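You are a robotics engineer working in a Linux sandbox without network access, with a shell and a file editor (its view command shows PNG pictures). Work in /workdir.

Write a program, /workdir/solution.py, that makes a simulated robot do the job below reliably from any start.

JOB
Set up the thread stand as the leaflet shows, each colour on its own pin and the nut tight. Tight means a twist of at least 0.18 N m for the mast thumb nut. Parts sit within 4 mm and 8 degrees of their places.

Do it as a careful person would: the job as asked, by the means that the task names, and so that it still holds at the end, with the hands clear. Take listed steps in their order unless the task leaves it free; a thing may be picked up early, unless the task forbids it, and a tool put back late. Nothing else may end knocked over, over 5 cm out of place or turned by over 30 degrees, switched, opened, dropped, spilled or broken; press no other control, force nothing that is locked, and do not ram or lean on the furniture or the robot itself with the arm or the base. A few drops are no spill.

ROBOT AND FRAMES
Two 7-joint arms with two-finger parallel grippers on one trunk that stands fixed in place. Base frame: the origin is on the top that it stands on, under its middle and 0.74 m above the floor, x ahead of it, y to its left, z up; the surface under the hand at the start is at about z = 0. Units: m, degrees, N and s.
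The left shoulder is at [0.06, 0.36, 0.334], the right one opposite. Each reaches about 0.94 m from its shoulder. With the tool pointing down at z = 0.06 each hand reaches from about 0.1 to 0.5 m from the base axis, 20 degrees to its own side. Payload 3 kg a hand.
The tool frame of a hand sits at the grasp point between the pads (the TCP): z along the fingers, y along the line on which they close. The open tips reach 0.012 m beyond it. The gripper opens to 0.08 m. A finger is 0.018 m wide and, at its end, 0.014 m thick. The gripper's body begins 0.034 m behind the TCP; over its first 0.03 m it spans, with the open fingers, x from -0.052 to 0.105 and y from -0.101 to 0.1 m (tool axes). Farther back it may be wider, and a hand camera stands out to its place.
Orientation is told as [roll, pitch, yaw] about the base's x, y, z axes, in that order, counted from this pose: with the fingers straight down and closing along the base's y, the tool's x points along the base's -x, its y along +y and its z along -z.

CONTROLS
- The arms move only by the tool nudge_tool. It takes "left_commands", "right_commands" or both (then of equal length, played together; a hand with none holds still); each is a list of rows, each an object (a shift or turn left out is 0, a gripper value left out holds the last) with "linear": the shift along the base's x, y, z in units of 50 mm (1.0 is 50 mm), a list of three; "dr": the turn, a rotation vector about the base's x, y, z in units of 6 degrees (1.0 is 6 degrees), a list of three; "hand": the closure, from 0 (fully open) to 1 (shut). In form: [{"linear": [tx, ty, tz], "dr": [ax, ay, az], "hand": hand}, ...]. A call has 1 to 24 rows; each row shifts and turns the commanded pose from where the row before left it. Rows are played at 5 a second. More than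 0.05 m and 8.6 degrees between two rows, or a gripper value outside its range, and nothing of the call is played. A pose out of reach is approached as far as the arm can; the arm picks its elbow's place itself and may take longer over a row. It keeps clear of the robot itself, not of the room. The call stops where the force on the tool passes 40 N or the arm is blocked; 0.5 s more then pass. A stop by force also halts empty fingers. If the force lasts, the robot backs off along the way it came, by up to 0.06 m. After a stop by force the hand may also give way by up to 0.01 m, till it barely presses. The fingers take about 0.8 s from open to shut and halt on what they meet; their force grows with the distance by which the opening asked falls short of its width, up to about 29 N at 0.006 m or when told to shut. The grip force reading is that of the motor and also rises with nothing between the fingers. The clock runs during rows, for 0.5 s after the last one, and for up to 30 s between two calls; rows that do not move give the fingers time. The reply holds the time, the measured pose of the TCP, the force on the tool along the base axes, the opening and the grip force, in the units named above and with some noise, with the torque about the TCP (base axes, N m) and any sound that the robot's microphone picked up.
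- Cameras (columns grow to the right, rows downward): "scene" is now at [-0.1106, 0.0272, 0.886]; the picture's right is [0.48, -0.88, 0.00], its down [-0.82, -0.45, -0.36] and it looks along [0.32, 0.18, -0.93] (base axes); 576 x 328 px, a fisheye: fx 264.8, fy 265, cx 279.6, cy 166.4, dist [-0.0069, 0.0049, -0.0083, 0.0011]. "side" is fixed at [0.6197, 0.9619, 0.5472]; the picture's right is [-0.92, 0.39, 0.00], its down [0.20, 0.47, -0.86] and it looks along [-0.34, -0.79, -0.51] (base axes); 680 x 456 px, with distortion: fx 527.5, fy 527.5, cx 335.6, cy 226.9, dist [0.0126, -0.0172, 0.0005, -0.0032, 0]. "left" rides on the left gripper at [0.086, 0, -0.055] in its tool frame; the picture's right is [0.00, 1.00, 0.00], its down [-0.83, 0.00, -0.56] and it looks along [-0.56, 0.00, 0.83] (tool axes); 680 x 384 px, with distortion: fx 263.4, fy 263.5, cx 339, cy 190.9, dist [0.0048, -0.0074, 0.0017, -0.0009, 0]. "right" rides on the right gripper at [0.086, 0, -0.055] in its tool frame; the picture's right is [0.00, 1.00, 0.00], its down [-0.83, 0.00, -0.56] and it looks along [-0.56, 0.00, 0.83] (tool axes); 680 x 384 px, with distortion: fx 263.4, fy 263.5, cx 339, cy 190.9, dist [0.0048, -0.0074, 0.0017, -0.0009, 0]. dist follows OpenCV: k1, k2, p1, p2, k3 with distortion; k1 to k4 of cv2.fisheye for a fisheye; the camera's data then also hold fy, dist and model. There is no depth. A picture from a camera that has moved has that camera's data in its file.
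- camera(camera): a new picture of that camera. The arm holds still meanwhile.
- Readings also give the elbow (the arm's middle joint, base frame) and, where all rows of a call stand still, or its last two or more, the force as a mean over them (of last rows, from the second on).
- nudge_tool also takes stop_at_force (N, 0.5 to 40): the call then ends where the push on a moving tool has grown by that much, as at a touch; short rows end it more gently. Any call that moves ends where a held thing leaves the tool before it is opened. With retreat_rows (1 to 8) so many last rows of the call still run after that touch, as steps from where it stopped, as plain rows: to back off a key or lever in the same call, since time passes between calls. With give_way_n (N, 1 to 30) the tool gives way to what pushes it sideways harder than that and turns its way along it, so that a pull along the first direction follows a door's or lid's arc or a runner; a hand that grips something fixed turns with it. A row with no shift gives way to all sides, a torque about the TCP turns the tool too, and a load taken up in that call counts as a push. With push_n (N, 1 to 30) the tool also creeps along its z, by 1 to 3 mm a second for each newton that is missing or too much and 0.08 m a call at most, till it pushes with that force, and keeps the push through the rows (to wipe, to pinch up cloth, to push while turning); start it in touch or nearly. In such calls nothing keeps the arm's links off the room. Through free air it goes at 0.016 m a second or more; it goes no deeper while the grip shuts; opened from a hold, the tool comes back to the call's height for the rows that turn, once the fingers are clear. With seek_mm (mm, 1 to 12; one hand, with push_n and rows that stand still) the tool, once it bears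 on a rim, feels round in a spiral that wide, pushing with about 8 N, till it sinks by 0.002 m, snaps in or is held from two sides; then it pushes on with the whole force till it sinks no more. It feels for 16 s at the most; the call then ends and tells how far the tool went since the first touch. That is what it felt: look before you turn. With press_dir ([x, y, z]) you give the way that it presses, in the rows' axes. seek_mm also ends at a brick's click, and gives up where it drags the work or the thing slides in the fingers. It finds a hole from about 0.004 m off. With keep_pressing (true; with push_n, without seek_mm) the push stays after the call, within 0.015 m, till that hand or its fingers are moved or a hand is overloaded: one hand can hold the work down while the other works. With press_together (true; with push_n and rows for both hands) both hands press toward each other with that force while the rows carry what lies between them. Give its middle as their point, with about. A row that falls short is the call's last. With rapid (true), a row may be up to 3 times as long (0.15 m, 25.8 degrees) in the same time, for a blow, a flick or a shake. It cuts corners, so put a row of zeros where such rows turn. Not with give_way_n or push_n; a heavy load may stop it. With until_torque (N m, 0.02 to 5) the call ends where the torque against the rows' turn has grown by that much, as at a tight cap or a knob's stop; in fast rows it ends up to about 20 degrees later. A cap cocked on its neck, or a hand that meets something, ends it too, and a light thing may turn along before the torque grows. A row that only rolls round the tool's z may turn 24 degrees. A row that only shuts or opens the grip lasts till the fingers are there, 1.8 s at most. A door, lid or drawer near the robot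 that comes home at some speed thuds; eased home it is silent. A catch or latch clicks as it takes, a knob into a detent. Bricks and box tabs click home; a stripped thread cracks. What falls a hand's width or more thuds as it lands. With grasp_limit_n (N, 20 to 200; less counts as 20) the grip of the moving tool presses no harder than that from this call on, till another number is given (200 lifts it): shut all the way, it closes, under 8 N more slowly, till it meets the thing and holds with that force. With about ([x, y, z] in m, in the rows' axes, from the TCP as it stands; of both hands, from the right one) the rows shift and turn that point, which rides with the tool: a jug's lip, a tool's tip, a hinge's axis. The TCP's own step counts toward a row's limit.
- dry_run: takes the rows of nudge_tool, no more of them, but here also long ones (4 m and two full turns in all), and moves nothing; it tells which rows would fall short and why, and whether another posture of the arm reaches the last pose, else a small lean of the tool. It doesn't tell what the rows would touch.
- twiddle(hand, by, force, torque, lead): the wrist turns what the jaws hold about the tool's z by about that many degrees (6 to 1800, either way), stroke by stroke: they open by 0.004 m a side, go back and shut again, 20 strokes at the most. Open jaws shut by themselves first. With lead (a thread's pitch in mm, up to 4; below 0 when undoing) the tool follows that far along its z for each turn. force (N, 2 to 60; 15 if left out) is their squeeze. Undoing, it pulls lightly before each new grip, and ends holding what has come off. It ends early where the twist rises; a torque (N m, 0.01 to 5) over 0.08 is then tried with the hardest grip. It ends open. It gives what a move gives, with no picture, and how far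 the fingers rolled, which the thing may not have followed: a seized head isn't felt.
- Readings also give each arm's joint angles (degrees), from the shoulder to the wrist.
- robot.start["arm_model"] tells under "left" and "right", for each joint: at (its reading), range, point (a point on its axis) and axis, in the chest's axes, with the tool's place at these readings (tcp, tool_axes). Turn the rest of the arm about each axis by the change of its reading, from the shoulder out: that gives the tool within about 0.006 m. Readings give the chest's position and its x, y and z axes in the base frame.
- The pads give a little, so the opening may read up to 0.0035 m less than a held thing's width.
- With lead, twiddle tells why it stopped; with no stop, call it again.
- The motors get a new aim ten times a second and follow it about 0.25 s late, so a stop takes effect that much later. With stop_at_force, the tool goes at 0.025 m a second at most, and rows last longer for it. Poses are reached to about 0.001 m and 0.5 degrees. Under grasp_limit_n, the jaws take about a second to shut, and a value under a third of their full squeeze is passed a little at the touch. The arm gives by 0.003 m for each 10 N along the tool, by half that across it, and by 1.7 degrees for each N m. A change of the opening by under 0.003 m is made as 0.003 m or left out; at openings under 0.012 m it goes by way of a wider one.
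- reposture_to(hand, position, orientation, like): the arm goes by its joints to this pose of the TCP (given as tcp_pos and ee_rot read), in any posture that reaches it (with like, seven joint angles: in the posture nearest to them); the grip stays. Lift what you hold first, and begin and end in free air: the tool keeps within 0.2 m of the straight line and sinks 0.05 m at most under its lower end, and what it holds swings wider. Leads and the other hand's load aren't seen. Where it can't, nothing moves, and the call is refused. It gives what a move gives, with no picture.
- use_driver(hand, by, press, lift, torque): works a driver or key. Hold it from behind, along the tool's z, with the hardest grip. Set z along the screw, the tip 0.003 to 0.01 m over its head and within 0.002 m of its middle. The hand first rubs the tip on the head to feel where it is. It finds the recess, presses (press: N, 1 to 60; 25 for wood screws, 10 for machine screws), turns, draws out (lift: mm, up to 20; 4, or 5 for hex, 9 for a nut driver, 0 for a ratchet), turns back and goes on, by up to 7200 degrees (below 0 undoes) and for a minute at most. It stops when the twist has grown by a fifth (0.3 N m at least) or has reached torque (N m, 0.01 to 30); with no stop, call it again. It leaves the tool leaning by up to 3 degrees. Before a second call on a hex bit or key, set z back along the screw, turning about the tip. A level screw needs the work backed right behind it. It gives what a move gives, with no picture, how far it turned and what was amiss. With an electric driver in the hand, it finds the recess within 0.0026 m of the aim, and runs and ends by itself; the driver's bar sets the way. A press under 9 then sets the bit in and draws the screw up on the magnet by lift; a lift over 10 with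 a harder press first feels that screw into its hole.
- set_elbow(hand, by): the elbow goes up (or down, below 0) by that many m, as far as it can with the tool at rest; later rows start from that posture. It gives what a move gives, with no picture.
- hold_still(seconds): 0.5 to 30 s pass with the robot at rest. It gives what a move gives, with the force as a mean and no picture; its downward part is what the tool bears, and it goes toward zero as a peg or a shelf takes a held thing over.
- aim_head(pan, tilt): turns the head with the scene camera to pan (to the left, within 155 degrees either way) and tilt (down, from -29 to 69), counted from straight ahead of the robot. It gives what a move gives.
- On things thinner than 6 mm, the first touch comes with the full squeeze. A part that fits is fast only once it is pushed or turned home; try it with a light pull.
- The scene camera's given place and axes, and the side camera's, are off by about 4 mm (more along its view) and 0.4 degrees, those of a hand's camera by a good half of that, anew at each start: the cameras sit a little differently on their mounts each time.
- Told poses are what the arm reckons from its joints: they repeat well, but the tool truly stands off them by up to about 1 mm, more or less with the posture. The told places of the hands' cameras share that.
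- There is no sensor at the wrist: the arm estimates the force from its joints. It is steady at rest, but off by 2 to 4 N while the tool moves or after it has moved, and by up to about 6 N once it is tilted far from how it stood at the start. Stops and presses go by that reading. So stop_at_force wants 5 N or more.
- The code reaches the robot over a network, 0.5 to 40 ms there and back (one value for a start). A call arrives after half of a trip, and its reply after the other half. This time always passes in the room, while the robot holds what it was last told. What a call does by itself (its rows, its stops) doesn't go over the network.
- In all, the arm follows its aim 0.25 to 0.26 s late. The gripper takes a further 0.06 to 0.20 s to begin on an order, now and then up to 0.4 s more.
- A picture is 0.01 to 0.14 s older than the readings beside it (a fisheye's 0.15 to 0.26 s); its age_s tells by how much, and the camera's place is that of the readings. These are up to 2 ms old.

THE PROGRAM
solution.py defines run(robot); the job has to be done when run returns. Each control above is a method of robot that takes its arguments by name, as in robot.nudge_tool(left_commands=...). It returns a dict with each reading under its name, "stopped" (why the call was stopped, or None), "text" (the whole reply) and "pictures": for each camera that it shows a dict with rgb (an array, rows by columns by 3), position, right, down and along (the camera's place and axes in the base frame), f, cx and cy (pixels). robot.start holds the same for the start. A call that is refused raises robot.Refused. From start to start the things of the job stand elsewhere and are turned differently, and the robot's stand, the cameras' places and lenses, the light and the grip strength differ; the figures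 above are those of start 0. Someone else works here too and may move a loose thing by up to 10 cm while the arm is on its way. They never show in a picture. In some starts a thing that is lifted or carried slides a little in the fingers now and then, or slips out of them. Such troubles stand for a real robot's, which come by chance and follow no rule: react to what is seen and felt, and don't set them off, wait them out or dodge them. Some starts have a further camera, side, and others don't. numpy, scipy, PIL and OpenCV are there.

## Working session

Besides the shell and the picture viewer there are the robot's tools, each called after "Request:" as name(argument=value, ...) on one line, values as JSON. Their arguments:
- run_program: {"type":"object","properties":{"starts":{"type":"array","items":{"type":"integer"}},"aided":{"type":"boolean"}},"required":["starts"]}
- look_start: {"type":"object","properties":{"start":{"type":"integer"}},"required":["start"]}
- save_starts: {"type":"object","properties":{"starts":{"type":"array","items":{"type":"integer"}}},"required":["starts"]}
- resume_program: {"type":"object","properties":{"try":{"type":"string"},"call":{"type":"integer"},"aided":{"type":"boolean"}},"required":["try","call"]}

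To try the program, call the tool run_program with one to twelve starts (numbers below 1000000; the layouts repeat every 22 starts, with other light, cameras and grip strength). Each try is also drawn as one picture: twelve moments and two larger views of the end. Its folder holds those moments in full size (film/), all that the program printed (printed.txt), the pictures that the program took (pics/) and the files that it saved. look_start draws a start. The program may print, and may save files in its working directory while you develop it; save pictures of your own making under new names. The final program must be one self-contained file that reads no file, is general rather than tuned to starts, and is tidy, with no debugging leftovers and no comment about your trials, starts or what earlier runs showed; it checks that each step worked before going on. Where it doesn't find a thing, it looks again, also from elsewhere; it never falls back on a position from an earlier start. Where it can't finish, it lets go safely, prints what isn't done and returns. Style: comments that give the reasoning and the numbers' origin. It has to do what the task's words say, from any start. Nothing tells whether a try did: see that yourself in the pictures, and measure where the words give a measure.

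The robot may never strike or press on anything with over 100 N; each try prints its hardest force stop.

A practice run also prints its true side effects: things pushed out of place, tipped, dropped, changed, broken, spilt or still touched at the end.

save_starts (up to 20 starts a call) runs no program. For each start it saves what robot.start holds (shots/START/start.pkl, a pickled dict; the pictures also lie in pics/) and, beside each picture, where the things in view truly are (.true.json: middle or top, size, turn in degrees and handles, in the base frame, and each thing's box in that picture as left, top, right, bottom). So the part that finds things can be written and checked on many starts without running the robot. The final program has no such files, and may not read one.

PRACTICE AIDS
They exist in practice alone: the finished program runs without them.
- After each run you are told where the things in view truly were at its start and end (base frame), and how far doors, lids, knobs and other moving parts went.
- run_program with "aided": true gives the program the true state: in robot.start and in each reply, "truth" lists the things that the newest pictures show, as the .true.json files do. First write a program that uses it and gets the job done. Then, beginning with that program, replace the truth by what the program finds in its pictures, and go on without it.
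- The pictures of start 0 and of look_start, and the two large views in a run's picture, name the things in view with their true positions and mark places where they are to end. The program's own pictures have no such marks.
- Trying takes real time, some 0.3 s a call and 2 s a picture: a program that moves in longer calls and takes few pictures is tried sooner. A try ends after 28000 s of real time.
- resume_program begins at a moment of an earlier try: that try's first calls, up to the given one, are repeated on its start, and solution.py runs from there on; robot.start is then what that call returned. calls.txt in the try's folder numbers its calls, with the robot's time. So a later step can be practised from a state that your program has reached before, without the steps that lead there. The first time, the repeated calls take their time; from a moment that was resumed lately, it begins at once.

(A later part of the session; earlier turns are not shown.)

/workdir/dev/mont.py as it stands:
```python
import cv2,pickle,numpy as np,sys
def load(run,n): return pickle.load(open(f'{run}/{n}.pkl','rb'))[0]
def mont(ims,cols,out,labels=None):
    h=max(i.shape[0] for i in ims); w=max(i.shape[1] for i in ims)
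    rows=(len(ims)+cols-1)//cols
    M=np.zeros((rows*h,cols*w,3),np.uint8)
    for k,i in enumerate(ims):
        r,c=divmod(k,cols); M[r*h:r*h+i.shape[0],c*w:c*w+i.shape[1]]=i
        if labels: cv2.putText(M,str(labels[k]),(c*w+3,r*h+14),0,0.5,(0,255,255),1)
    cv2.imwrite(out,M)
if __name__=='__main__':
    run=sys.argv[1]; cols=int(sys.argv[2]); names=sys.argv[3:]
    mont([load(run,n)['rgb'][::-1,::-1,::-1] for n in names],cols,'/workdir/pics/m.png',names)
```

```bash
cd /workdir/dev; cat src/2_shapes.py | sed -n 1,180p; cat tools.py
```

```text
# -------------------------------------------------------------------- shapes

class Shape:
    """The drawing of a part, in mm, standing on z = 0 as it does on the stand.

    It gives the edges that a camera sees, solids that hide or block things,
    spots where the part shows its colour, and points that outline its bulk.
    """

    def __init__(self, name, colour):
        self.name, self.colour = name, colour
        self.points, self.tangents = np.zeros((0, 3)), np.zeros((0, 3))
        self.spots, self.bulk = np.zeros((0, 3)), np.zeros((0, 3))
        self.rounds, self.solids = [], []

    @property
    def height(self):
        return self.bulk[:, 2].max()

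    @property
    def radius(self):
        return np.hypot(*self.bulk[:, :2].T).max()

    @staticmethod
    def circle(radius, z, at=(0, 0), count=None):
        count = count or int(np.clip(radius * 1.6, 10, 36))
        angles = np.arange(count) * 2 * np.pi / count
        out = np.c_[np.cos(angles), np.sin(angles), np.zeros(count)]
        return (radius * out + [*at, z]) * MM, np.cross(UP, out)

    def add(self, points, tangents):
        self.points, self.tangents = np.r_[self.points, points], np.r_[self.tangents, tangents]
        return self

    def ring(self, radius, z, at=(0, 0)):
        return self.add(*self.circle(radius, z, at))

    def line(self, start, end):
        span = np.subtract(end, start)
        count = int(np.clip(np.linalg.norm(span) / 7, 5, 12))  # short edges tell where a long part ends
        shares = (np.arange(count)[:, None] + 1) / (count + 1)  # corners are blurred: left out
        return self.add((start + shares * span) * MM, np.tile(unit(span), (count, 1)))

    @staticmethod
    def corners(half_x, half_y, z, at=(0, 0), degrees=0):
        flat = np.array([[1, 1, 0], [-1, 1, 0], [-1, -1, 0], [1, -1, 0]]) * [half_x, half_y, 0]
        return flat @ about_z(degrees * DEG).T + [*at, z]

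    def oblong(self, *size, **where):
        corners = self.corners(*size, **where)
        for start, end in zip(corners, np.roll(corners, 1, axis=0)):
            self.line(start, end)
        return self

    def round(self, r0, z0, r1, z1, at=(0, 0), rims=(0, 1)):
        self.rounds.append(np.array([r0, z0, r1, z1, *at]) * MM)
        self.solids.append(frustum(r0 * MM, z0 * MM, r1 * MM, z1 * MM, np.array(at) * MM))
        for share in np.linspace(0, 1, 2 + int((z1 - z0) / 12)):
            radius = r0 + share * (r1 - r0)
            self.bulk = np.r_[self.bulk, self.circle(radius, z0 + share * (z1 - z0), at, 12)[0]]
        for rim in rims:
            self.ring(*((r0, z0), (r1, z1))[rim], at)
        return self

    def block(self, half_x, half_y, z0, z1, degrees=0, rims=(0, 1)):
        solid = box(np.array([-half_x, -half_y, z0]) * MM, np.array([half_x, half_y, z1]) * MM)
        self.solids.append(placed(solid, pose(axes=about_z(degrees * DEG))))
        for z in np.linspace(z0, z1, 2 + int((z1 - z0) / 12)):
            for reach in np.linspace(half_x, 0, 1 + int(half_x / 12), endpoint=False):
                self.bulk = np.r_[self.bulk, self.corners(reach, half_y, z, degrees=degrees) * MM]
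        if z1 - z0 > 10:
            for foot in self.corners(half_x, half_y, z0, degrees=degrees):
                self.line(foot, foot + [0, 0, z1 - z0])
        for rim in rims:
            self.oblong(half_x, half_y, (z0, z1)[rim], degrees=degrees)
        return self

    def paint(self, *circles):
        self.spots = np.concatenate([self.spots] + [self.circle(*c, count=8)[0] for c in circles])
        return self

    def squeezed(self, width, across):
        """The drawing of a soft part that is narrowed to a width (m) in a direction."""
        shape, warp = copy(self), np.eye(3) - np.outer(across, across) * (1 - width / np.ptp(self.points @ across))
        shape.points, shape.tangents, shape.spots = self.points @ warp, unit(self.tangents @ warp), self.spots @ warp
        shape.rounds, shape.solids = [], [solid @ np.linalg.inv(pose(axes=warp)) for solid in self.solids]
        return shape

    def edges(self, eye):
        """Points and tangents of the creases, and of the round bodies' outlines from the eye."""
        points, tangents = [self.points], [self.tangents]
        for r0, z0, r1, z1, x, y in self.rounds:
            level = r0 + (r1 - r0) * (eye[2] - z0) / (z1 - z0)  # the radius at the eye's height
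            away = np.hypot(eye[0] - x, eye[1] - y)
            if abs(level) >= away or z1 - z0 < 8 * MM:
                continue
            count = int(np.clip((z1 - z0) / (5 * MM), 2, 14))
            shares = (np.arange(count)[:, None] + 1) / (count + 1)
            for side in (-1, 1):
                angle = np.arctan2(eye[1] - y, eye[0] - x) + side * np.arccos(level / away)
                out = np.array([np.cos(angle), np.sin(angle), 0])
                span = (r1 - r0) * out + (z1 - z0) * UP
                points.append(r0 * out + [x, y, z0] + shares * span)
                tangents.append(np.tile(unit(span), (count, 1)))
        return np.concatenate(points), np.concatenate(tangents)


# The sizes were measured on the parts, by fitting these drawings to close pictures.
PIN_PITCH, PIN_TOP, PLATE_TOP = 58, 90, 14
LABEL_X = -83  # the base's x runs from its FRONT label to its back


def draw_base():
    shape = Shape('base', 'red').oblong(13, 27, PLATE_TOP, at=(LABEL_X, 0))
    shape.spots = np.concatenate([Shape.corners(9.5, y, PLATE_TOP, at=(LABEL_X, 0)) for y in (8, 22)]) * MM
    shape.solids.append(box([-0.099, -0.099, 0], [0.099, 0.099, 12.5 * MM]))
    shape.block(13.3, 13.3, PLATE_TOP, 44, degrees=45, rims=(0,))  # the mast's socket
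    shape.oblong(13.3, 13.3, 45.8, degrees=45).oblong(7.25, 7.25, 42.7, degrees=45)
    for quarter in range(4):
        axes = about_z(quarter * np.pi / 2)
        shape.line(axes @ [99.3, -69, 13], axes @ [99.3, 69, 13])
        points, tangents = Shape.circle(30.3, 13, (69, 69), 20)
        shape.add(points[1:5] @ axes.T, tangents[1:5] @ axes.T)
        shape.round(3, PLATE_TOP, 3, PIN_TOP - 2, (axes @ [PIN_PITCH, PIN_PITCH, 0])[:2], rims=())
    return shape


def draw_mast():
    shape = Shape('mast', None).block(6.8, 6.8, 0, 176.3).block(4.9, 4.9, 176.3, 203.3, rims=(1,))
    return shape.round(2.9, 203.3, 2.9, 220, rims=())


def draw_arm():
    shape = Shape('guide arm', 'dark').block(93.5, 9.9, 0, 6.2, rims=(1,)).oblong(5.3, 5.3, 6.2)
    for x in (-82, 82):  # the eyelets
        shape.ring(6.1, 6.5, (x, 0)).ring(2.7, 6.5, (x, 0))
    return shape.paint((5, 6.2, (-60, 0)), (5, 6.2, (60, 0)))


BASE, MAST, ARM = draw_base(), draw_mast(), draw_arm()
PAD = Shape('pad', 'dark').round(29, 0, 29, 10).ring(3.8, 10).ring(3.8, 0).paint((20, 10), (20, 0))
HOLDER = (Shape('holder', 'blue').round(20.9, 0, 15, 50).ring(3.1, 50).ring(3.1, 0)
          .paint((9, 50), (18, 25), (12, 0)))
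CONE = (Shape('cone', 'pale').round(27.8, 0, 26.4, 11, rims=(0,)).round(30.8, 11, 22.5, 99)
        .round(22.5, 99, 14.5, 104, rims=(1,)).round(14.5, 104, 13, 118, rims=(1,))
        .ring(10, 118).paint((11.5, 118), (13.8, 111)))
SPACER = (Shape('spacer', 'pale').round(12, 0, 12, 18).ring(7.4, 18).ring(7.4, 0)
          .paint((9.7, 18), (12, 9), (9.7, 0)))
NUT = (Shape('nut', 'red').round(7.8, 0, 7.8, 6, rims=(0,)).round(12.5, 6, 12.5, 16.6, rims=(0,))
       .ring(11.7, 17.1).ring(3.1, 17.1).ring(3.1, 0).paint((8, 17.1), (12.5, 11), (10, 6)))
# The wooden socket in which the mast is kept; it is fixed to the workplace.
RACK = Shape("mast's rest", None).block(13.5, 13.5, 0, 30)
BIN = Shape('bin', None).block(155, 99, 0, 80)


class Part:
    def __init__(self, shape, frame):
        self.shape, self.pose = shape, frame
        self.score = 0.0  # how well the last pictures bore it out
        self.tints = []  # a cone's thread, as each picture showed it

    @property
    def middle(self):
        return self.pose[:3, 3] + self.pose[:3, 2] * self.shape.height / 2

    def solids(self):
        return placed(self.shape.solids, self.pose)


def solids_of(parts):
    return np.concatenate([NO_SOLIDS] + [part.solids() for part in parts])


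def finger_solids(gap):
    """In the tool's frame: 14 mm thick at the tips, 26 mm at the palm; 1 mm is added round them."""
    finger = box([-0.011, gap / 2 - MM, -0.06], [0.011, 0.1, 0.013])
    finger[6] = np.array([0, 1, 0.26, -gap / 2 - 0.0185]) / np.hypot(1, 0.26)
    return np.array([finger, finger * [1, -1, 1, 1]])


import pickle,sys,time
sys.path.insert(0,'/workdir/dev');sys.path.insert(0,'/workdir')
from lib import *
from mont import mont
np.set_printoptions(precision=1,suppress=True,linewidth=170)
MOUNT=pose([.086,0,-.055],turn(turn_of(np.c_[[0,1,0],[-.83,0,-.56],[-.56,0,.83]])))
def view(run,name,cam,gap=.08):
    p=pickle.load(open(f'/workdir/runs/{run}/{name}.pkl','rb'))[0]
    told=pose(p['position'],turn(turn_of(np.c_[p['right'],p['down'],p['along']])))
    return View(p,cam,told@inverse(MOUNT),gap)
def P(shape,x,y,z=0,yaw=0): return Part(shape,pose(np.array([x,y,z])*MM,about_z(yaw*DEG)))
def desc(p): return f"{p.shape.name} {(p.pose[:3,3]*1e3)} tilt {tilt(p.pose)/DEG:.1f} yaw {heading(p.pose)/DEG:.1f}"
def overlay(v,parts,others=(),size=330,crop=True):
    uvs=[];cols=[]
    for p in parts:
        pts,n,off,cl,sh=matches(p,v,2,in_the_way(p,v,list(others)+list(parts)))
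        if len(pts): uvs.append(v.pixels(carry(inverse(v.pose),pts)));cols+= [(0,255,0) if c>.5 and abs(o)<.8 else (0,0,255) for o,c in zip(off,cl)]
    uv=np.concatenate(uvs) if uvs else np.zeros((0,2))
    if crop and len(uv):
        c=(uv.min(0)+uv.max(0))/2; sc=size/((uv.max(0)-uv.min(0)).max()*1.15+10); sz=(size,size)
    else: c=np.array([340,192]);sc=1;sz=(680,384)
    A=np.array([[-sc,0,sz[0]/2+sc*c[0]],[0,-sc,sz[1]/2+sc*c[1]]])
    im=cv2.warpAffine(np.clip(v.image,0,255).astype(np.uint8)[...,::-1].copy(),A,sz,flags=cv2.INTER_CUBIC)
    for a,col in zip(uv@A[:,:2].T+A[:,2],cols): cv2.circle(im,tuple(np.round(a*16).astype(int)),16 if crop else 8,col,-1,cv2.LINE_AA,4)
    return im
def save(ims,cols,labels=None): mont(ims,cols,'/workdir/pics/m.png',labels)
import glob,re
SH={s.name:s for s in (BASE,MAST,ARM,PAD,HOLDER,CONE,SPACER,NUT)}
class Run:
    """Looks of a try made with dbg.py: r=Run('016_start4'); v,parts,load,L=r[19]"""
    def __init__(s,name):
        s.dir=glob.glob(f'/workdir/runs/{name}*')[0];s.L={};f=open(s.dir+'/looks.pkl','rb')
        try:
            while True: l=pickle.load(f);s.L[l['n']]=l
        except EOFError: pass
        s.files=sorted((p for p in glob.glob(s.dir+'/pics/*.png') if not p.split('/')[-1].startswith('000')),key=lambda p:int(p.split('/')[-1].split('_')[0]));s.cams={h:Camera() for h in HANDS}
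    def __getitem__(s,n):
        l=s.L[n];cam=s.cams[l['hand']];cam.offset=l['offset'].copy();cam.gains=l['gains']
        v=View(dict(l['pic'],rgb=cv2.imread(s.files[n-1])[...,::-1].copy()),cam,l['tool'],l['gap']);v.n=n
        parts=[Part(SH[a],p) for a,p,_ in l['parts']];load=next((p for p,x in zip(parts,l['parts']) if x[2]),None)
        return v,parts,load,l
def world_of(r,n):
    """World as it was at look n of a Run."""
    s=int(r.dir.split('start')[-1]);w=World(pickle.load(open(f'/workdir/shots/{s%22}/start.pkl','rb')))
    first=next(k for k in sorted(r.L) if any(a=='mast' for a,_,_ in r.L[k]['parts']))
    w.furnish([Part(MAST,p) for a,p,_ in r.L[first]['parts'] if a=='mast'][0]);w.parts=r[n][1];return w
def calibrated(r,ns):
    vs=[r[n][0] for n in ns]
    for h in HANDS: r.cams[h].offset=[l for l in r.L.values() if l['hand']==h][-1]['offset'].copy()
    return vs
```

```bash
cd /workdir/dev; cat src/3_vision.py; cat dbg.py; cat key.sh
```

```text
# -------------------------------------------------------------------- vision

BINS = 8  # directions of an edge that the search tells apart


class Camera:
    """A hand camera. It sits a few mm off its told place; that offset is fitted on the base."""

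    def __init__(self):
        self.offset = np.zeros(6)
        self.maps, self.gains = None, None


class View:
    """A picture from a hand camera, freed of its distortion."""

    def __init__(self, picture, camera, tool, gap):
        self.camera, self.tool = camera, tool
        self.focal = np.array([picture['f'], picture.get('fy', picture['f'])])
        self.centre = np.array([picture['cx'], picture['cy']])
        self.size = np.array(picture['rgb'].shape[1::-1])
        if camera.maps is None:
            lens = np.array([[self.focal[0], 0, self.centre[0]], [0, self.focal[1], self.centre[1]], [0, 0, 1]])
            model = cv2.fisheye if 'fisheye' in picture.get('model', '') else cv2
            camera.maps = model.initUndistortRectifyMap(
                lens, np.array(picture.get('dist', [0.0] * 5)), np.eye(3), lens,
                tuple(map(int, self.size)), cv2.CV_32FC1)
        flat = cv2.remap(picture['rgb'].astype(np.float32), *camera.maps, cv2.INTER_CUBIC,
                         borderMode=cv2.BORDER_REPLICATE)
        if camera.gains is None:  # the first picture is mostly grey table: that gives the colour cast
            colours = flat[::4, ::4].reshape(-1, 3)
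            low, high = np.percentile(colours.sum(axis=1), (50, 90))
            grey = np.median(colours[(colours.sum(axis=1) >= low) & (colours.sum(axis=1) <= high)], axis=0)
            camera.gains = grey.mean() / grey
        self.image = np.maximum(cv2.GaussianBlur(flat, (0, 0), 0.6), 0) * camera.gains
        self.grain = np.median(np.linalg.norm(self.image[::3, 1:] - self.image[::3, :-1], axis=2))
        self.light = np.percentile(self.image[::4, ::4].mean(axis=2), 80)  # about the table's level
        axes = turn(turn_of(np.c_[picture['right'], picture['down'], picture['along']]))
        self.told = pose(picture['position'], axes)
        self.screens = placed(finger_solids(gap), tool)  # what rides with the camera and blocks its view
        self.layers = None

    @property
    def pose(self):
        return self.told @ pose(self.camera.offset[:3], turn(self.camera.offset[3:]))

    def clear_step(self, colours):
        """The change of colour over one pixel that is surely an edge, not grain or shading."""
        return 1 + 1.5 * self.grain + 0.025 * np.linalg.norm(colours, axis=-1)

    def pixels(self, local):
        return local[..., :2] / np.maximum(local[..., 2:], 1e-3) * self.focal + self.centre

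    def inside(self, pixels):
        return ((pixels > 6) & (pixels < self.size - 7)).all(axis=-1)

    def sees(self, points, solids):
        frame = self.pose
        seen = self.inside(self.pixels(carry(inverse(frame), points)))
        if seen.any():
            seen[seen] = ~hidden(points[seen], frame[:3, 3], np.r_[solids, self.screens])
        return seen

    def colours(self, points):
        pixels = np.round(self.pixels(carry(inverse(self.pose), points))).astype(int)
        return self.image[pixels[:, 1], pixels[:, 0]]

    def outline(self, part):
        """The part's edges that it does not hide itself: their points, and normals in the picture."""
        frame = self.pose
        eye = carry(inverse(part.pose), frame[None, :3, 3])[0]
        points, tangents = part.shape.edges(eye)
        shown = ~hidden(points, eye, np.array(part.shape.solids))
        to_camera = inverse(frame) @ part.pose
        local, ahead = carry(to_camera, points[shown]), tangents[shown] @ to_camera[:3, :3].T
        along = unit(ahead[:, :2] * local[:, 2:] - local[:, :2] * ahead[:, 2:])
        return carry(frame, local), np.c_[along[:, 1], -along[:, 0]]

    def find_edges(self, pixels, normals, reach):
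        """For each point, the offset along its normal of the likeliest edge, and how clear that is."""
        steps = np.arange(-reach - 1, reach + 1.01, 0.5)
        tangents = normals[:, ::-1] * [-1, 1]
        lines = pixels[:, None] + steps[:, None] * normals[:, None]
        rows = [cv2.remap(self.image, (lines + side * tangents[:, None]).astype(np.float32), None,
                          cv2.INTER_LINEAR, borderMode=cv2.BORDER_REPLICATE) for side in (-1, 0, 1)]
        profile = sum(rows) / 3
        slope = np.linalg.norm(profile[:, 2:] - profile[:, :-2], axis=2)
        askew = np.linalg.norm(rows[2] - rows[0], axis=2)[:, 2:-2] / 2  # an edge that crosses ours
        before, here, after = slope[:, :-2], slope[:, 1:-1], slope[:, 2:]
        clear = (here - askew) / self.clear_step(profile[:, 2:-2])
        clear = np.maximum(clear, 0) * ((here >= after) & (here > before))
        steps = steps[2:-2]
        best = (np.sqrt(clear) * np.exp(-(steps / reach) ** 2)).argmax(axis=1)
        pick = np.arange(len(best)), best
        bend = np.minimum((before - 2 * here + after)[pick], -1e-6)
        offsets = steps[best] + np.clip(0.25 * (before - after)[pick] / bend, -0.5, 0.5)
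        return offsets, ramp(clear[pick], 0.25, 1)

    def search_layers(self):
        """Maps of the edges in each direction, followed by maps of the parts' colours."""
        if self.layers is None:
            image = cv2.GaussianBlur(self.image, (0, 0), 0.6)
            dy, dx = np.gradient(image, axis=(0, 1))
            bright = self.clear_step(image)
            xx, xy, yy = (dx * dx).sum(2), (dx * dy).sum(2), (dy * dy).sum(2)
            slopes = [np.sqrt(np.maximum(c * c * xx + 2 * c * s * xy + s * s * yy, 0)) / bright
                      for c, s in zip(np.cos(np.arange(BINS) * np.pi / BINS), np.sin(np.arange(BINS) * np.pi / BINS))]
            layers = []
            for index, slope in enumerate(slopes):
                edge = ramp(slope - 1.2 * slopes[index - BINS // 2], 0.2, 1).astype(np.float32)
                edge = cv2.GaussianBlur(edge, (0, 0), 0.7)
                layers.append(edge - 0.5 * cv2.blur(edge, (15, 15)))  # clutter matches anything
            layers += [likeness(image, colour, self.light) for colour in COLOURS]
            self.layers = np.array(layers, np.float16)
        return self.layers


COLOURS = ('red', 'blue', 'dark', 'pale')


def likeness(rgb, colour, light):
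    """0 to 1. Ratios are used, with room for casts of 15 %; light is the bright table's level."""
    red, green, blue = np.moveaxis(rgb, -1, 0)
    if colour == 'red':  # wood has red - green = green - blue
        return ramp((red - 2 * green + blue) / (red + green + 20), 0.06, 0.16) * ramp(red / (green + 5), 1.1, 1.3)
    if colour == 'blue':
        return ramp((blue - (red + green) / 2) / (blue + 20), 0.12, 0.25)
    grey = ramp((rgb.max(axis=-1) - rgb.min(axis=-1)) / (rgb.max(axis=-1) + 30), 0.42, 0.28)
    level = rgb.mean(axis=-1) / light
    return grey * (ramp(level, 0.95, 0.7) if colour == 'dark' else ramp(level, 0.25, 0.45))


def slide(view, part, reach, step):
    """Scores of the part's match at level shifts of up to reach from its place."""
    layers, to_camera = view.search_layers(), inverse(view.pose)
    line = np.arange(-reach, reach + step / 2, step)
    shifts = np.stack(np.meshgrid(line, line, [0]), axis=-1).reshape(-1, 3)
    moves = (shifts @ to_camera[:3, :3].T).astype(np.float32)

    def read(points, layer, moves):
        local = carry(to_camera, points).astype(np.float32)[:, None] + moves
        depth = np.maximum(local[..., 2], 1e-3)
        u, v = (local[..., k] / depth * np.float32(view.focal[k]) + np.float32(view.centre[k] + 0.5) for k in (0, 1))
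        inside = (u > 3) & (v > 3) & (u < view.size[0] - 3) & (v < view.size[1] - 3)
        index = (layer * view.size[1] + v.astype(int)) * view.size[0] + u.astype(int)
        values = layers.ravel()[index * inside] * inside
        return values.sum(axis=0, dtype=float) / np.maximum(inside.sum(axis=0), 0.7 * len(points))

    scores = np.ones(len(shifts))
    if part.shape.colour:
        spots = carry(part.pose, part.shape.spots)
        spots = spots[~hidden(spots, view.pose[:3, 3], part.solids())]
        if len(spots):
            scores = ramp(read(spots, BINS + COLOURS.index(part.shape.colour), moves), 0.2, 0.7)
    likely = scores > 0.5
    if likely.any():
        points, normals = view.outline(part)
        bins = np.round(np.arctan2(normals[:, 1], normals[:, 0]) / np.pi * BINS).astype(int) % BINS
        every = 1 + len(points) // 90
        scores[likely] *= read(points[::every], bins[::every, None], moves[likely])
    return shifts, scores * likely


def matches(part, view, reach, solids):
    """Seen edge points of the part, their normals, offsets to the picture's edges, and clearness."""
    points, normals = view.outline(part)
    seen = view.sees(points, solids)
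    points, normals = points[seen], normals[seen]
    if len(points) == 0:
        return points, normals, np.zeros(0), np.zeros(0), 0.0
    pixels = view.pixels(carry(inverse(view.pose), points))
    return (points, normals, *view.find_edges(pixels, normals, reach), seen.mean())


def in_the_way(part, view, others):
    """The solids of those other parts that may hide some of this one."""
    eye = view.pose[:3, 3]

    def cone_of(thing):
        line = thing.middle - eye
        size = np.hypot(thing.shape.radius, thing.shape.height / 2) * 1.2
        return unit(line), np.arcsin(min(1, size / np.linalg.norm(line)))

    line, width = cone_of(part)
    cones = [(other, *cone_of(other)) for other in others if other is not part]
    return solids_of([other for other, to, wide in cones if angle_between(line, to) < width + wide])


def fit(part, views, others, spread, reaches=(4, 3, 2, 2), prior=None, camera=None):
    """Move the part (and a camera's offset, if one is given) till its edges lie on the pictures'.

    spread holds how far the part may stray from the prior pose: three shifts
    and three turns, in the base's axes or, after a matrix, in that one's.
    """
    prior = part.pose.copy() if prior is None else prior
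    axes = np.kron(np.eye(2), spread[0] if len(spread) == 2 else np.eye(3))
    stiff = np.zeros((13, 13))
    stiff[:6, :6] = axes / np.array(spread[1] if len(spread) == 2 else spread) ** 2 @ axes.T
    stiff[6:12, 6:12] = np.diag(1 / np.repeat([3 * MM, 0.3 * DEG], 3) ** 2)  # the told error of a mount
    # Round edges make a part seem up to 0.3 mm larger or smaller; that must not pass for a change of distance.
    stiff[12, 12] = (max(part.shape.radius, part.shape.height / 2) / (0.3 * MM)) ** 2
    screens = [in_the_way(part, view, others) for view in views]
    for reach in reaches:
        rows, errors, weights = [np.zeros((0, 13))], [np.zeros(0)], [np.zeros(0)]
        for view, solids in zip(views, screens):
            points, normals, offsets, clear, _ = matches(part, view, reach, solids)
            frame = view.pose
            local = carry(inverse(frame), points)
            pull = normals * view.focal / local[:, 2:]
            pull = np.c_[pull, -(pull * local[:, :2]).sum(axis=1) / local[:, 2]]  # pixels for each m
            outer = pull @ frame[:3, :3].T
            mount = -np.c_[pull, np.cross(local, pull)] * (view.camera is camera)
            swell = (outer * (points - part.middle)).sum(axis=1)
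            rows.append(np.c_[outer, np.cross(points - part.pose[:3, 3], outer), mount, swell])
            errors.append(offsets)
            # Errors of about 0.3 px are shared along an edge: a view counts as 25 points at most.
            weights.append(clear / 0.3 ** 2 / max(1, clear.sum() / 25))
        rows, errors, weights = map(np.concatenate, (rows, errors, weights))
        strayed = np.r_[part.pose[:3, 3] - prior[:3, 3], turn_of(part.pose[:3, :3] @ prior[:3, :3].T),
                        camera.offset if camera else np.zeros(6), 0]
        step = np.zeros(13)
        for scale in reach * np.array([0.6, 0.35, 0.25, 0.2, 0.2]):
            robust = rows.T * (weights / (1 + ((errors - rows @ step) / scale) ** 2))
            step = np.linalg.solve(robust @ rows + stiff, robust @ errors - stiff @ strayed)
        part.pose = pose(part.pose[:3, 3] + step[:3], turn(step[3:6]) @ part.pose[:3, :3])
        if camera:
            camera.offset = camera.offset + step[6:12]


def support(part, views, others, slack=0.8):
    """The share of the part's visible edges that the pictures confirm within slack pixels,
    lowered where its colour is wrong; and how much of it they show, in whole views."""
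    scores, shares, tints = [], [], []
    for view in views:
        solids = in_the_way(part, view, others)
        _, _, offsets, clear, share = matches(part, view, 2, solids)
        if share < 0.15:
            continue
        scores.append(np.mean(clear * ramp(abs(offsets), 1.5 * slack, 0.5 * slack)))
        shares.append(share)
        if part.shape.colour:
            spots = carry(part.pose, part.shape.spots)
            spots = spots[view.sees(spots, np.r_[solids, part.solids()])]
            tints.extend(likeness(view.colours(spots), part.shape.colour, view.light))
    if not scores:
        return 0.0, 0.0
    return np.average(scores, weights=shares) * (ramp(np.mean(tints), 0.1, 0.6) if tints else 1), sum(shares)




# ======== DEBUG ========
import pickle, time, builtins, traceback
np.set_printoptions(precision=1, suppress=True, linewidth=200)
_J = []
def _t(): return f"[{_J[0].readings['time_s']:6.1f} {time.process_time():4.0f} c{_N[0]} p{_N[1]}]"
_N = [0, 0]
def print(*a): builtins.print(_t(), *a, flush=True)
def _log(*a):
    with open('log.txt', 'a') as f: builtins.print(_t(), *a, file=f)
_p = print
def print(*a): _p(*a); _log('>>>', *a)
def _d(p): return f"{p.shape.name} {p.pose[:3,3]*1e3} tilt {tilt(p.pose)/DEG:.1f} yaw {heading(p.pose)/DEG:.1f} s{p.score:.2f}"
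def _rooms(s, qs): return ((s.world.self_room(s.hand, qs, s.posture(other_hand(s.hand))).min(axis=1)+s.world.margins-MARGINS)*1e3).round()
def _keep(s, q, what):
    with open('postures.pkl', 'ab') as f: pickle.dump((s.hand, q, s.posture(other_hand(s.hand)), s.gap, what), f)
_call = Rig.call
def call(s, control, **k):
    t = s.readings['time_s']; q = s.posture(s.hand); _N[0] += 1
    try: r = _call(s, control, **k)
    except Mishap as e:
        like = np.radians(k['like']) * s.world.arms[s.hand].signs if 'like' in k else q
        _log('REFUSED', control, s.hand, str(e)[25:], np.array(k.get('position', [0]))*1e3, 'q', np.degrees(like).round(), 'rooms', _rooms(s, strides(q, like, .2))); _keep(s, like, 'refused'); raise
    x = ''
    if control == 'reposture_to':
        like = np.radians(k['like']) * s.world.arms[s.hand].signs
        x = f"dq {np.degrees(like-q).round()} err {np.degrees(abs(like-s.posture(s.hand)).max()):.1f} rooms {_rooms(s, strides(q, like, .2))}"
    else: x = ' '.join(f'{a}={b}' for a, b in k.items() if 'commands' not in a)
    R = s.readings; _keep(s, s.posture(s.hand), 'ok')
    if 'short' in R['text'] or 'reach' in R['text']: _log('SHORT', 'q', np.degrees(s.posture(s.hand)).round(), _rooms(s, s.posture(s.hand)[None]), [l for l in R['text'].split('\n') if 'short' in l or 'reach' in l]); _keep(s, s.posture(s.hand), 'short')
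    _log(f"  {control[:5]} {s.hand[0]} {R['time_s']-t:.1f}s {s.tool[:3,3]*1e3} {np.array(R[s.hand+'_ee_rot'])} F{np.array(R[s.hand+'_ft_force'])} gap {s.gap*1e3:.1f} {x}", (r or '')[:200 if control == 'twiddle' else 70], *re.findall(r'heard.*', R['text']))
    return r
Rig.call = call
_look = Rig.look
def look(s):
    rep = s.robot.camera(camera=s.hand); _N[1] += 1; _N[0] += 1
    pic = rep['pictures'][s.hand]
    v = View(pic, s.cameras[s.hand], s.tool, s.gap); v.n = _N[1]
    with open('looks.pkl', 'ab') as f:
        pickle.dump(dict(n=_N[1], hand=s.hand, tool=s.tool, gap=s.gap, offset=v.camera.offset, gains=v.camera.gains, pic={a: b for a, b in pic.items() if a != 'rgb'},
                     parts=[(p.shape.name, p.pose, p is s.load) for p in s.world.parts], hold=s.hold, truth=rep.get('truth')), f)
    _log('  look', _N[1]); s._truth = rep.get('truth')
    return v
Rig.look = look
def _err(s, p):
    ts = [t for t in (s._truth or []) if p.shape.name.split()[-1] == t['name'].split()[-1]]
    if not ts: return ''
    m = p.middle if p.shape is not BASE else p.pose[:3, 3] + UP * .045
    t = min(ts, key=lambda t: np.linalg.norm(m - t['centre']))
    return f"ERR {(m - t['centre'])*1e3} tt {t['tilt']} ty {t['yaw']}"
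def _wrap(cls, name, after):
    old = getattr(cls, name)
    def new(s, *a, **k):
        r = old(s, *a, **k); after(s, r, *a); return r
    setattr(cls, name, new)
_wrap(Watch, 'survey', lambda s, r: [_log('SURVEY', _d(p), np.median(p.tints, axis=0)*100 if p.tints else '') for p in s.world.parts] and print('survey', len(s.world.parts), 'parts'))
_wrap(Watch, 'calibrate', lambda s, r, v: v and _log('CAL', v[0].camera.offset[:3]*1e3, v[0].camera.offset[3:]/DEG*10, _d(s.known(BASE)[0])))
_wrap(Watch, 'track', lambda s, r, seat, v: _log('TRACK', [x.n for x in v], _d(s.known(BASE)[0]), _err(s, s.known(BASE)[0]), '|', _d(s.known(MAST)[0]) + _err(s, s.known(MAST)[0]) if seat.carrier is MAST else ''))
_wrap(Watch, 'look_at_load', lambda s, r: _log('LOAD', r.n, f'{s.load.score:.2f}', 'hold', s.hold[:3,3]*1e3, turn_of(s.hold[:3,:3].T @ s._h0[:3,:3])/DEG, 'moved', (inverse(s.hold)[:3,3]-inverse(s._h0)[:3,3])*1e3, _err(s, s.load)))
_wrap(Watch, 'sits', lambda s, r, seat, v: _log('SITS', r, [x.n for x in v], _d(seat.part), 'off', (inverse(s.place_of(seat)) @ _F[0])[:3,3]*1e3, _err(s, seat.part)))
_wrap(Job, 'choose', lambda s, r, seats: _log('PLAN', r.hand, _d(r.part), '->', r.seat.name if r.seat else 'STAGE', f'cost {r.cost:.1f}'))
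_wrap(Job, 'thread', lambda s, r, seat, *a: _log('THREAD', r, f'height {s.height_over(seat)*1e3:.1f} entry {seat.entry*1e3:.0f}'))
def _took(s, r, plan): s._h0 = s.hold; _log('TOOK', _d(s.load), f'gap {s.gap*1e3:.1f} lean {180-tilt(s.hold)/DEG:.0f}')
_wrap(Job, 'take', _took)
_watch = Watch.watch
def watch(s, v):
    b = [(p, p.pose) for p in s.world.parts]; _watch(s, v)
    for p, T in b:
        if distance(p.pose, T) > 1e-4 and p is not s.load: _log('MOVED', _d(p), f'by {distance(p.pose, T)*1e3:.0f}')
Watch.watch = watch
_F = [None]; _bf = best_fit
def best_fit(part, *a, **k):
    r = _bf(part, *a, **k); _F[0] = part.pose; return r
_init = Rig.__init__
def init(s, robot): _init(s, robot); _J[:] = [s]
Rig.__init__ = init
_run = run
def run(robot):
    try: _run(robot)
    except Exception: print(traceback.format_exc())
    print('END')
#!/bin/bash
# key.sh RUN [from to] : key lines of a log;  ALL=1 for every line
f=$(ls -d /workdir/runs/$1* | head -1)/log.txt
awk -v a=${2:-0} -v b=${3:-99999} '{t=$0; sub(/^\[ */,"",t); t=t+0; if(t>=a&&t<=b) print}' $f | { if [ -n "$ALL" ]; then cat; else grep -v "\]   \|TRACK\|LOAD\|THREAD True\|SITS True\|SURVEY\|CAL"; fi; } | sed 's/  */ /g' | cut -c1-${W:-190}
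```

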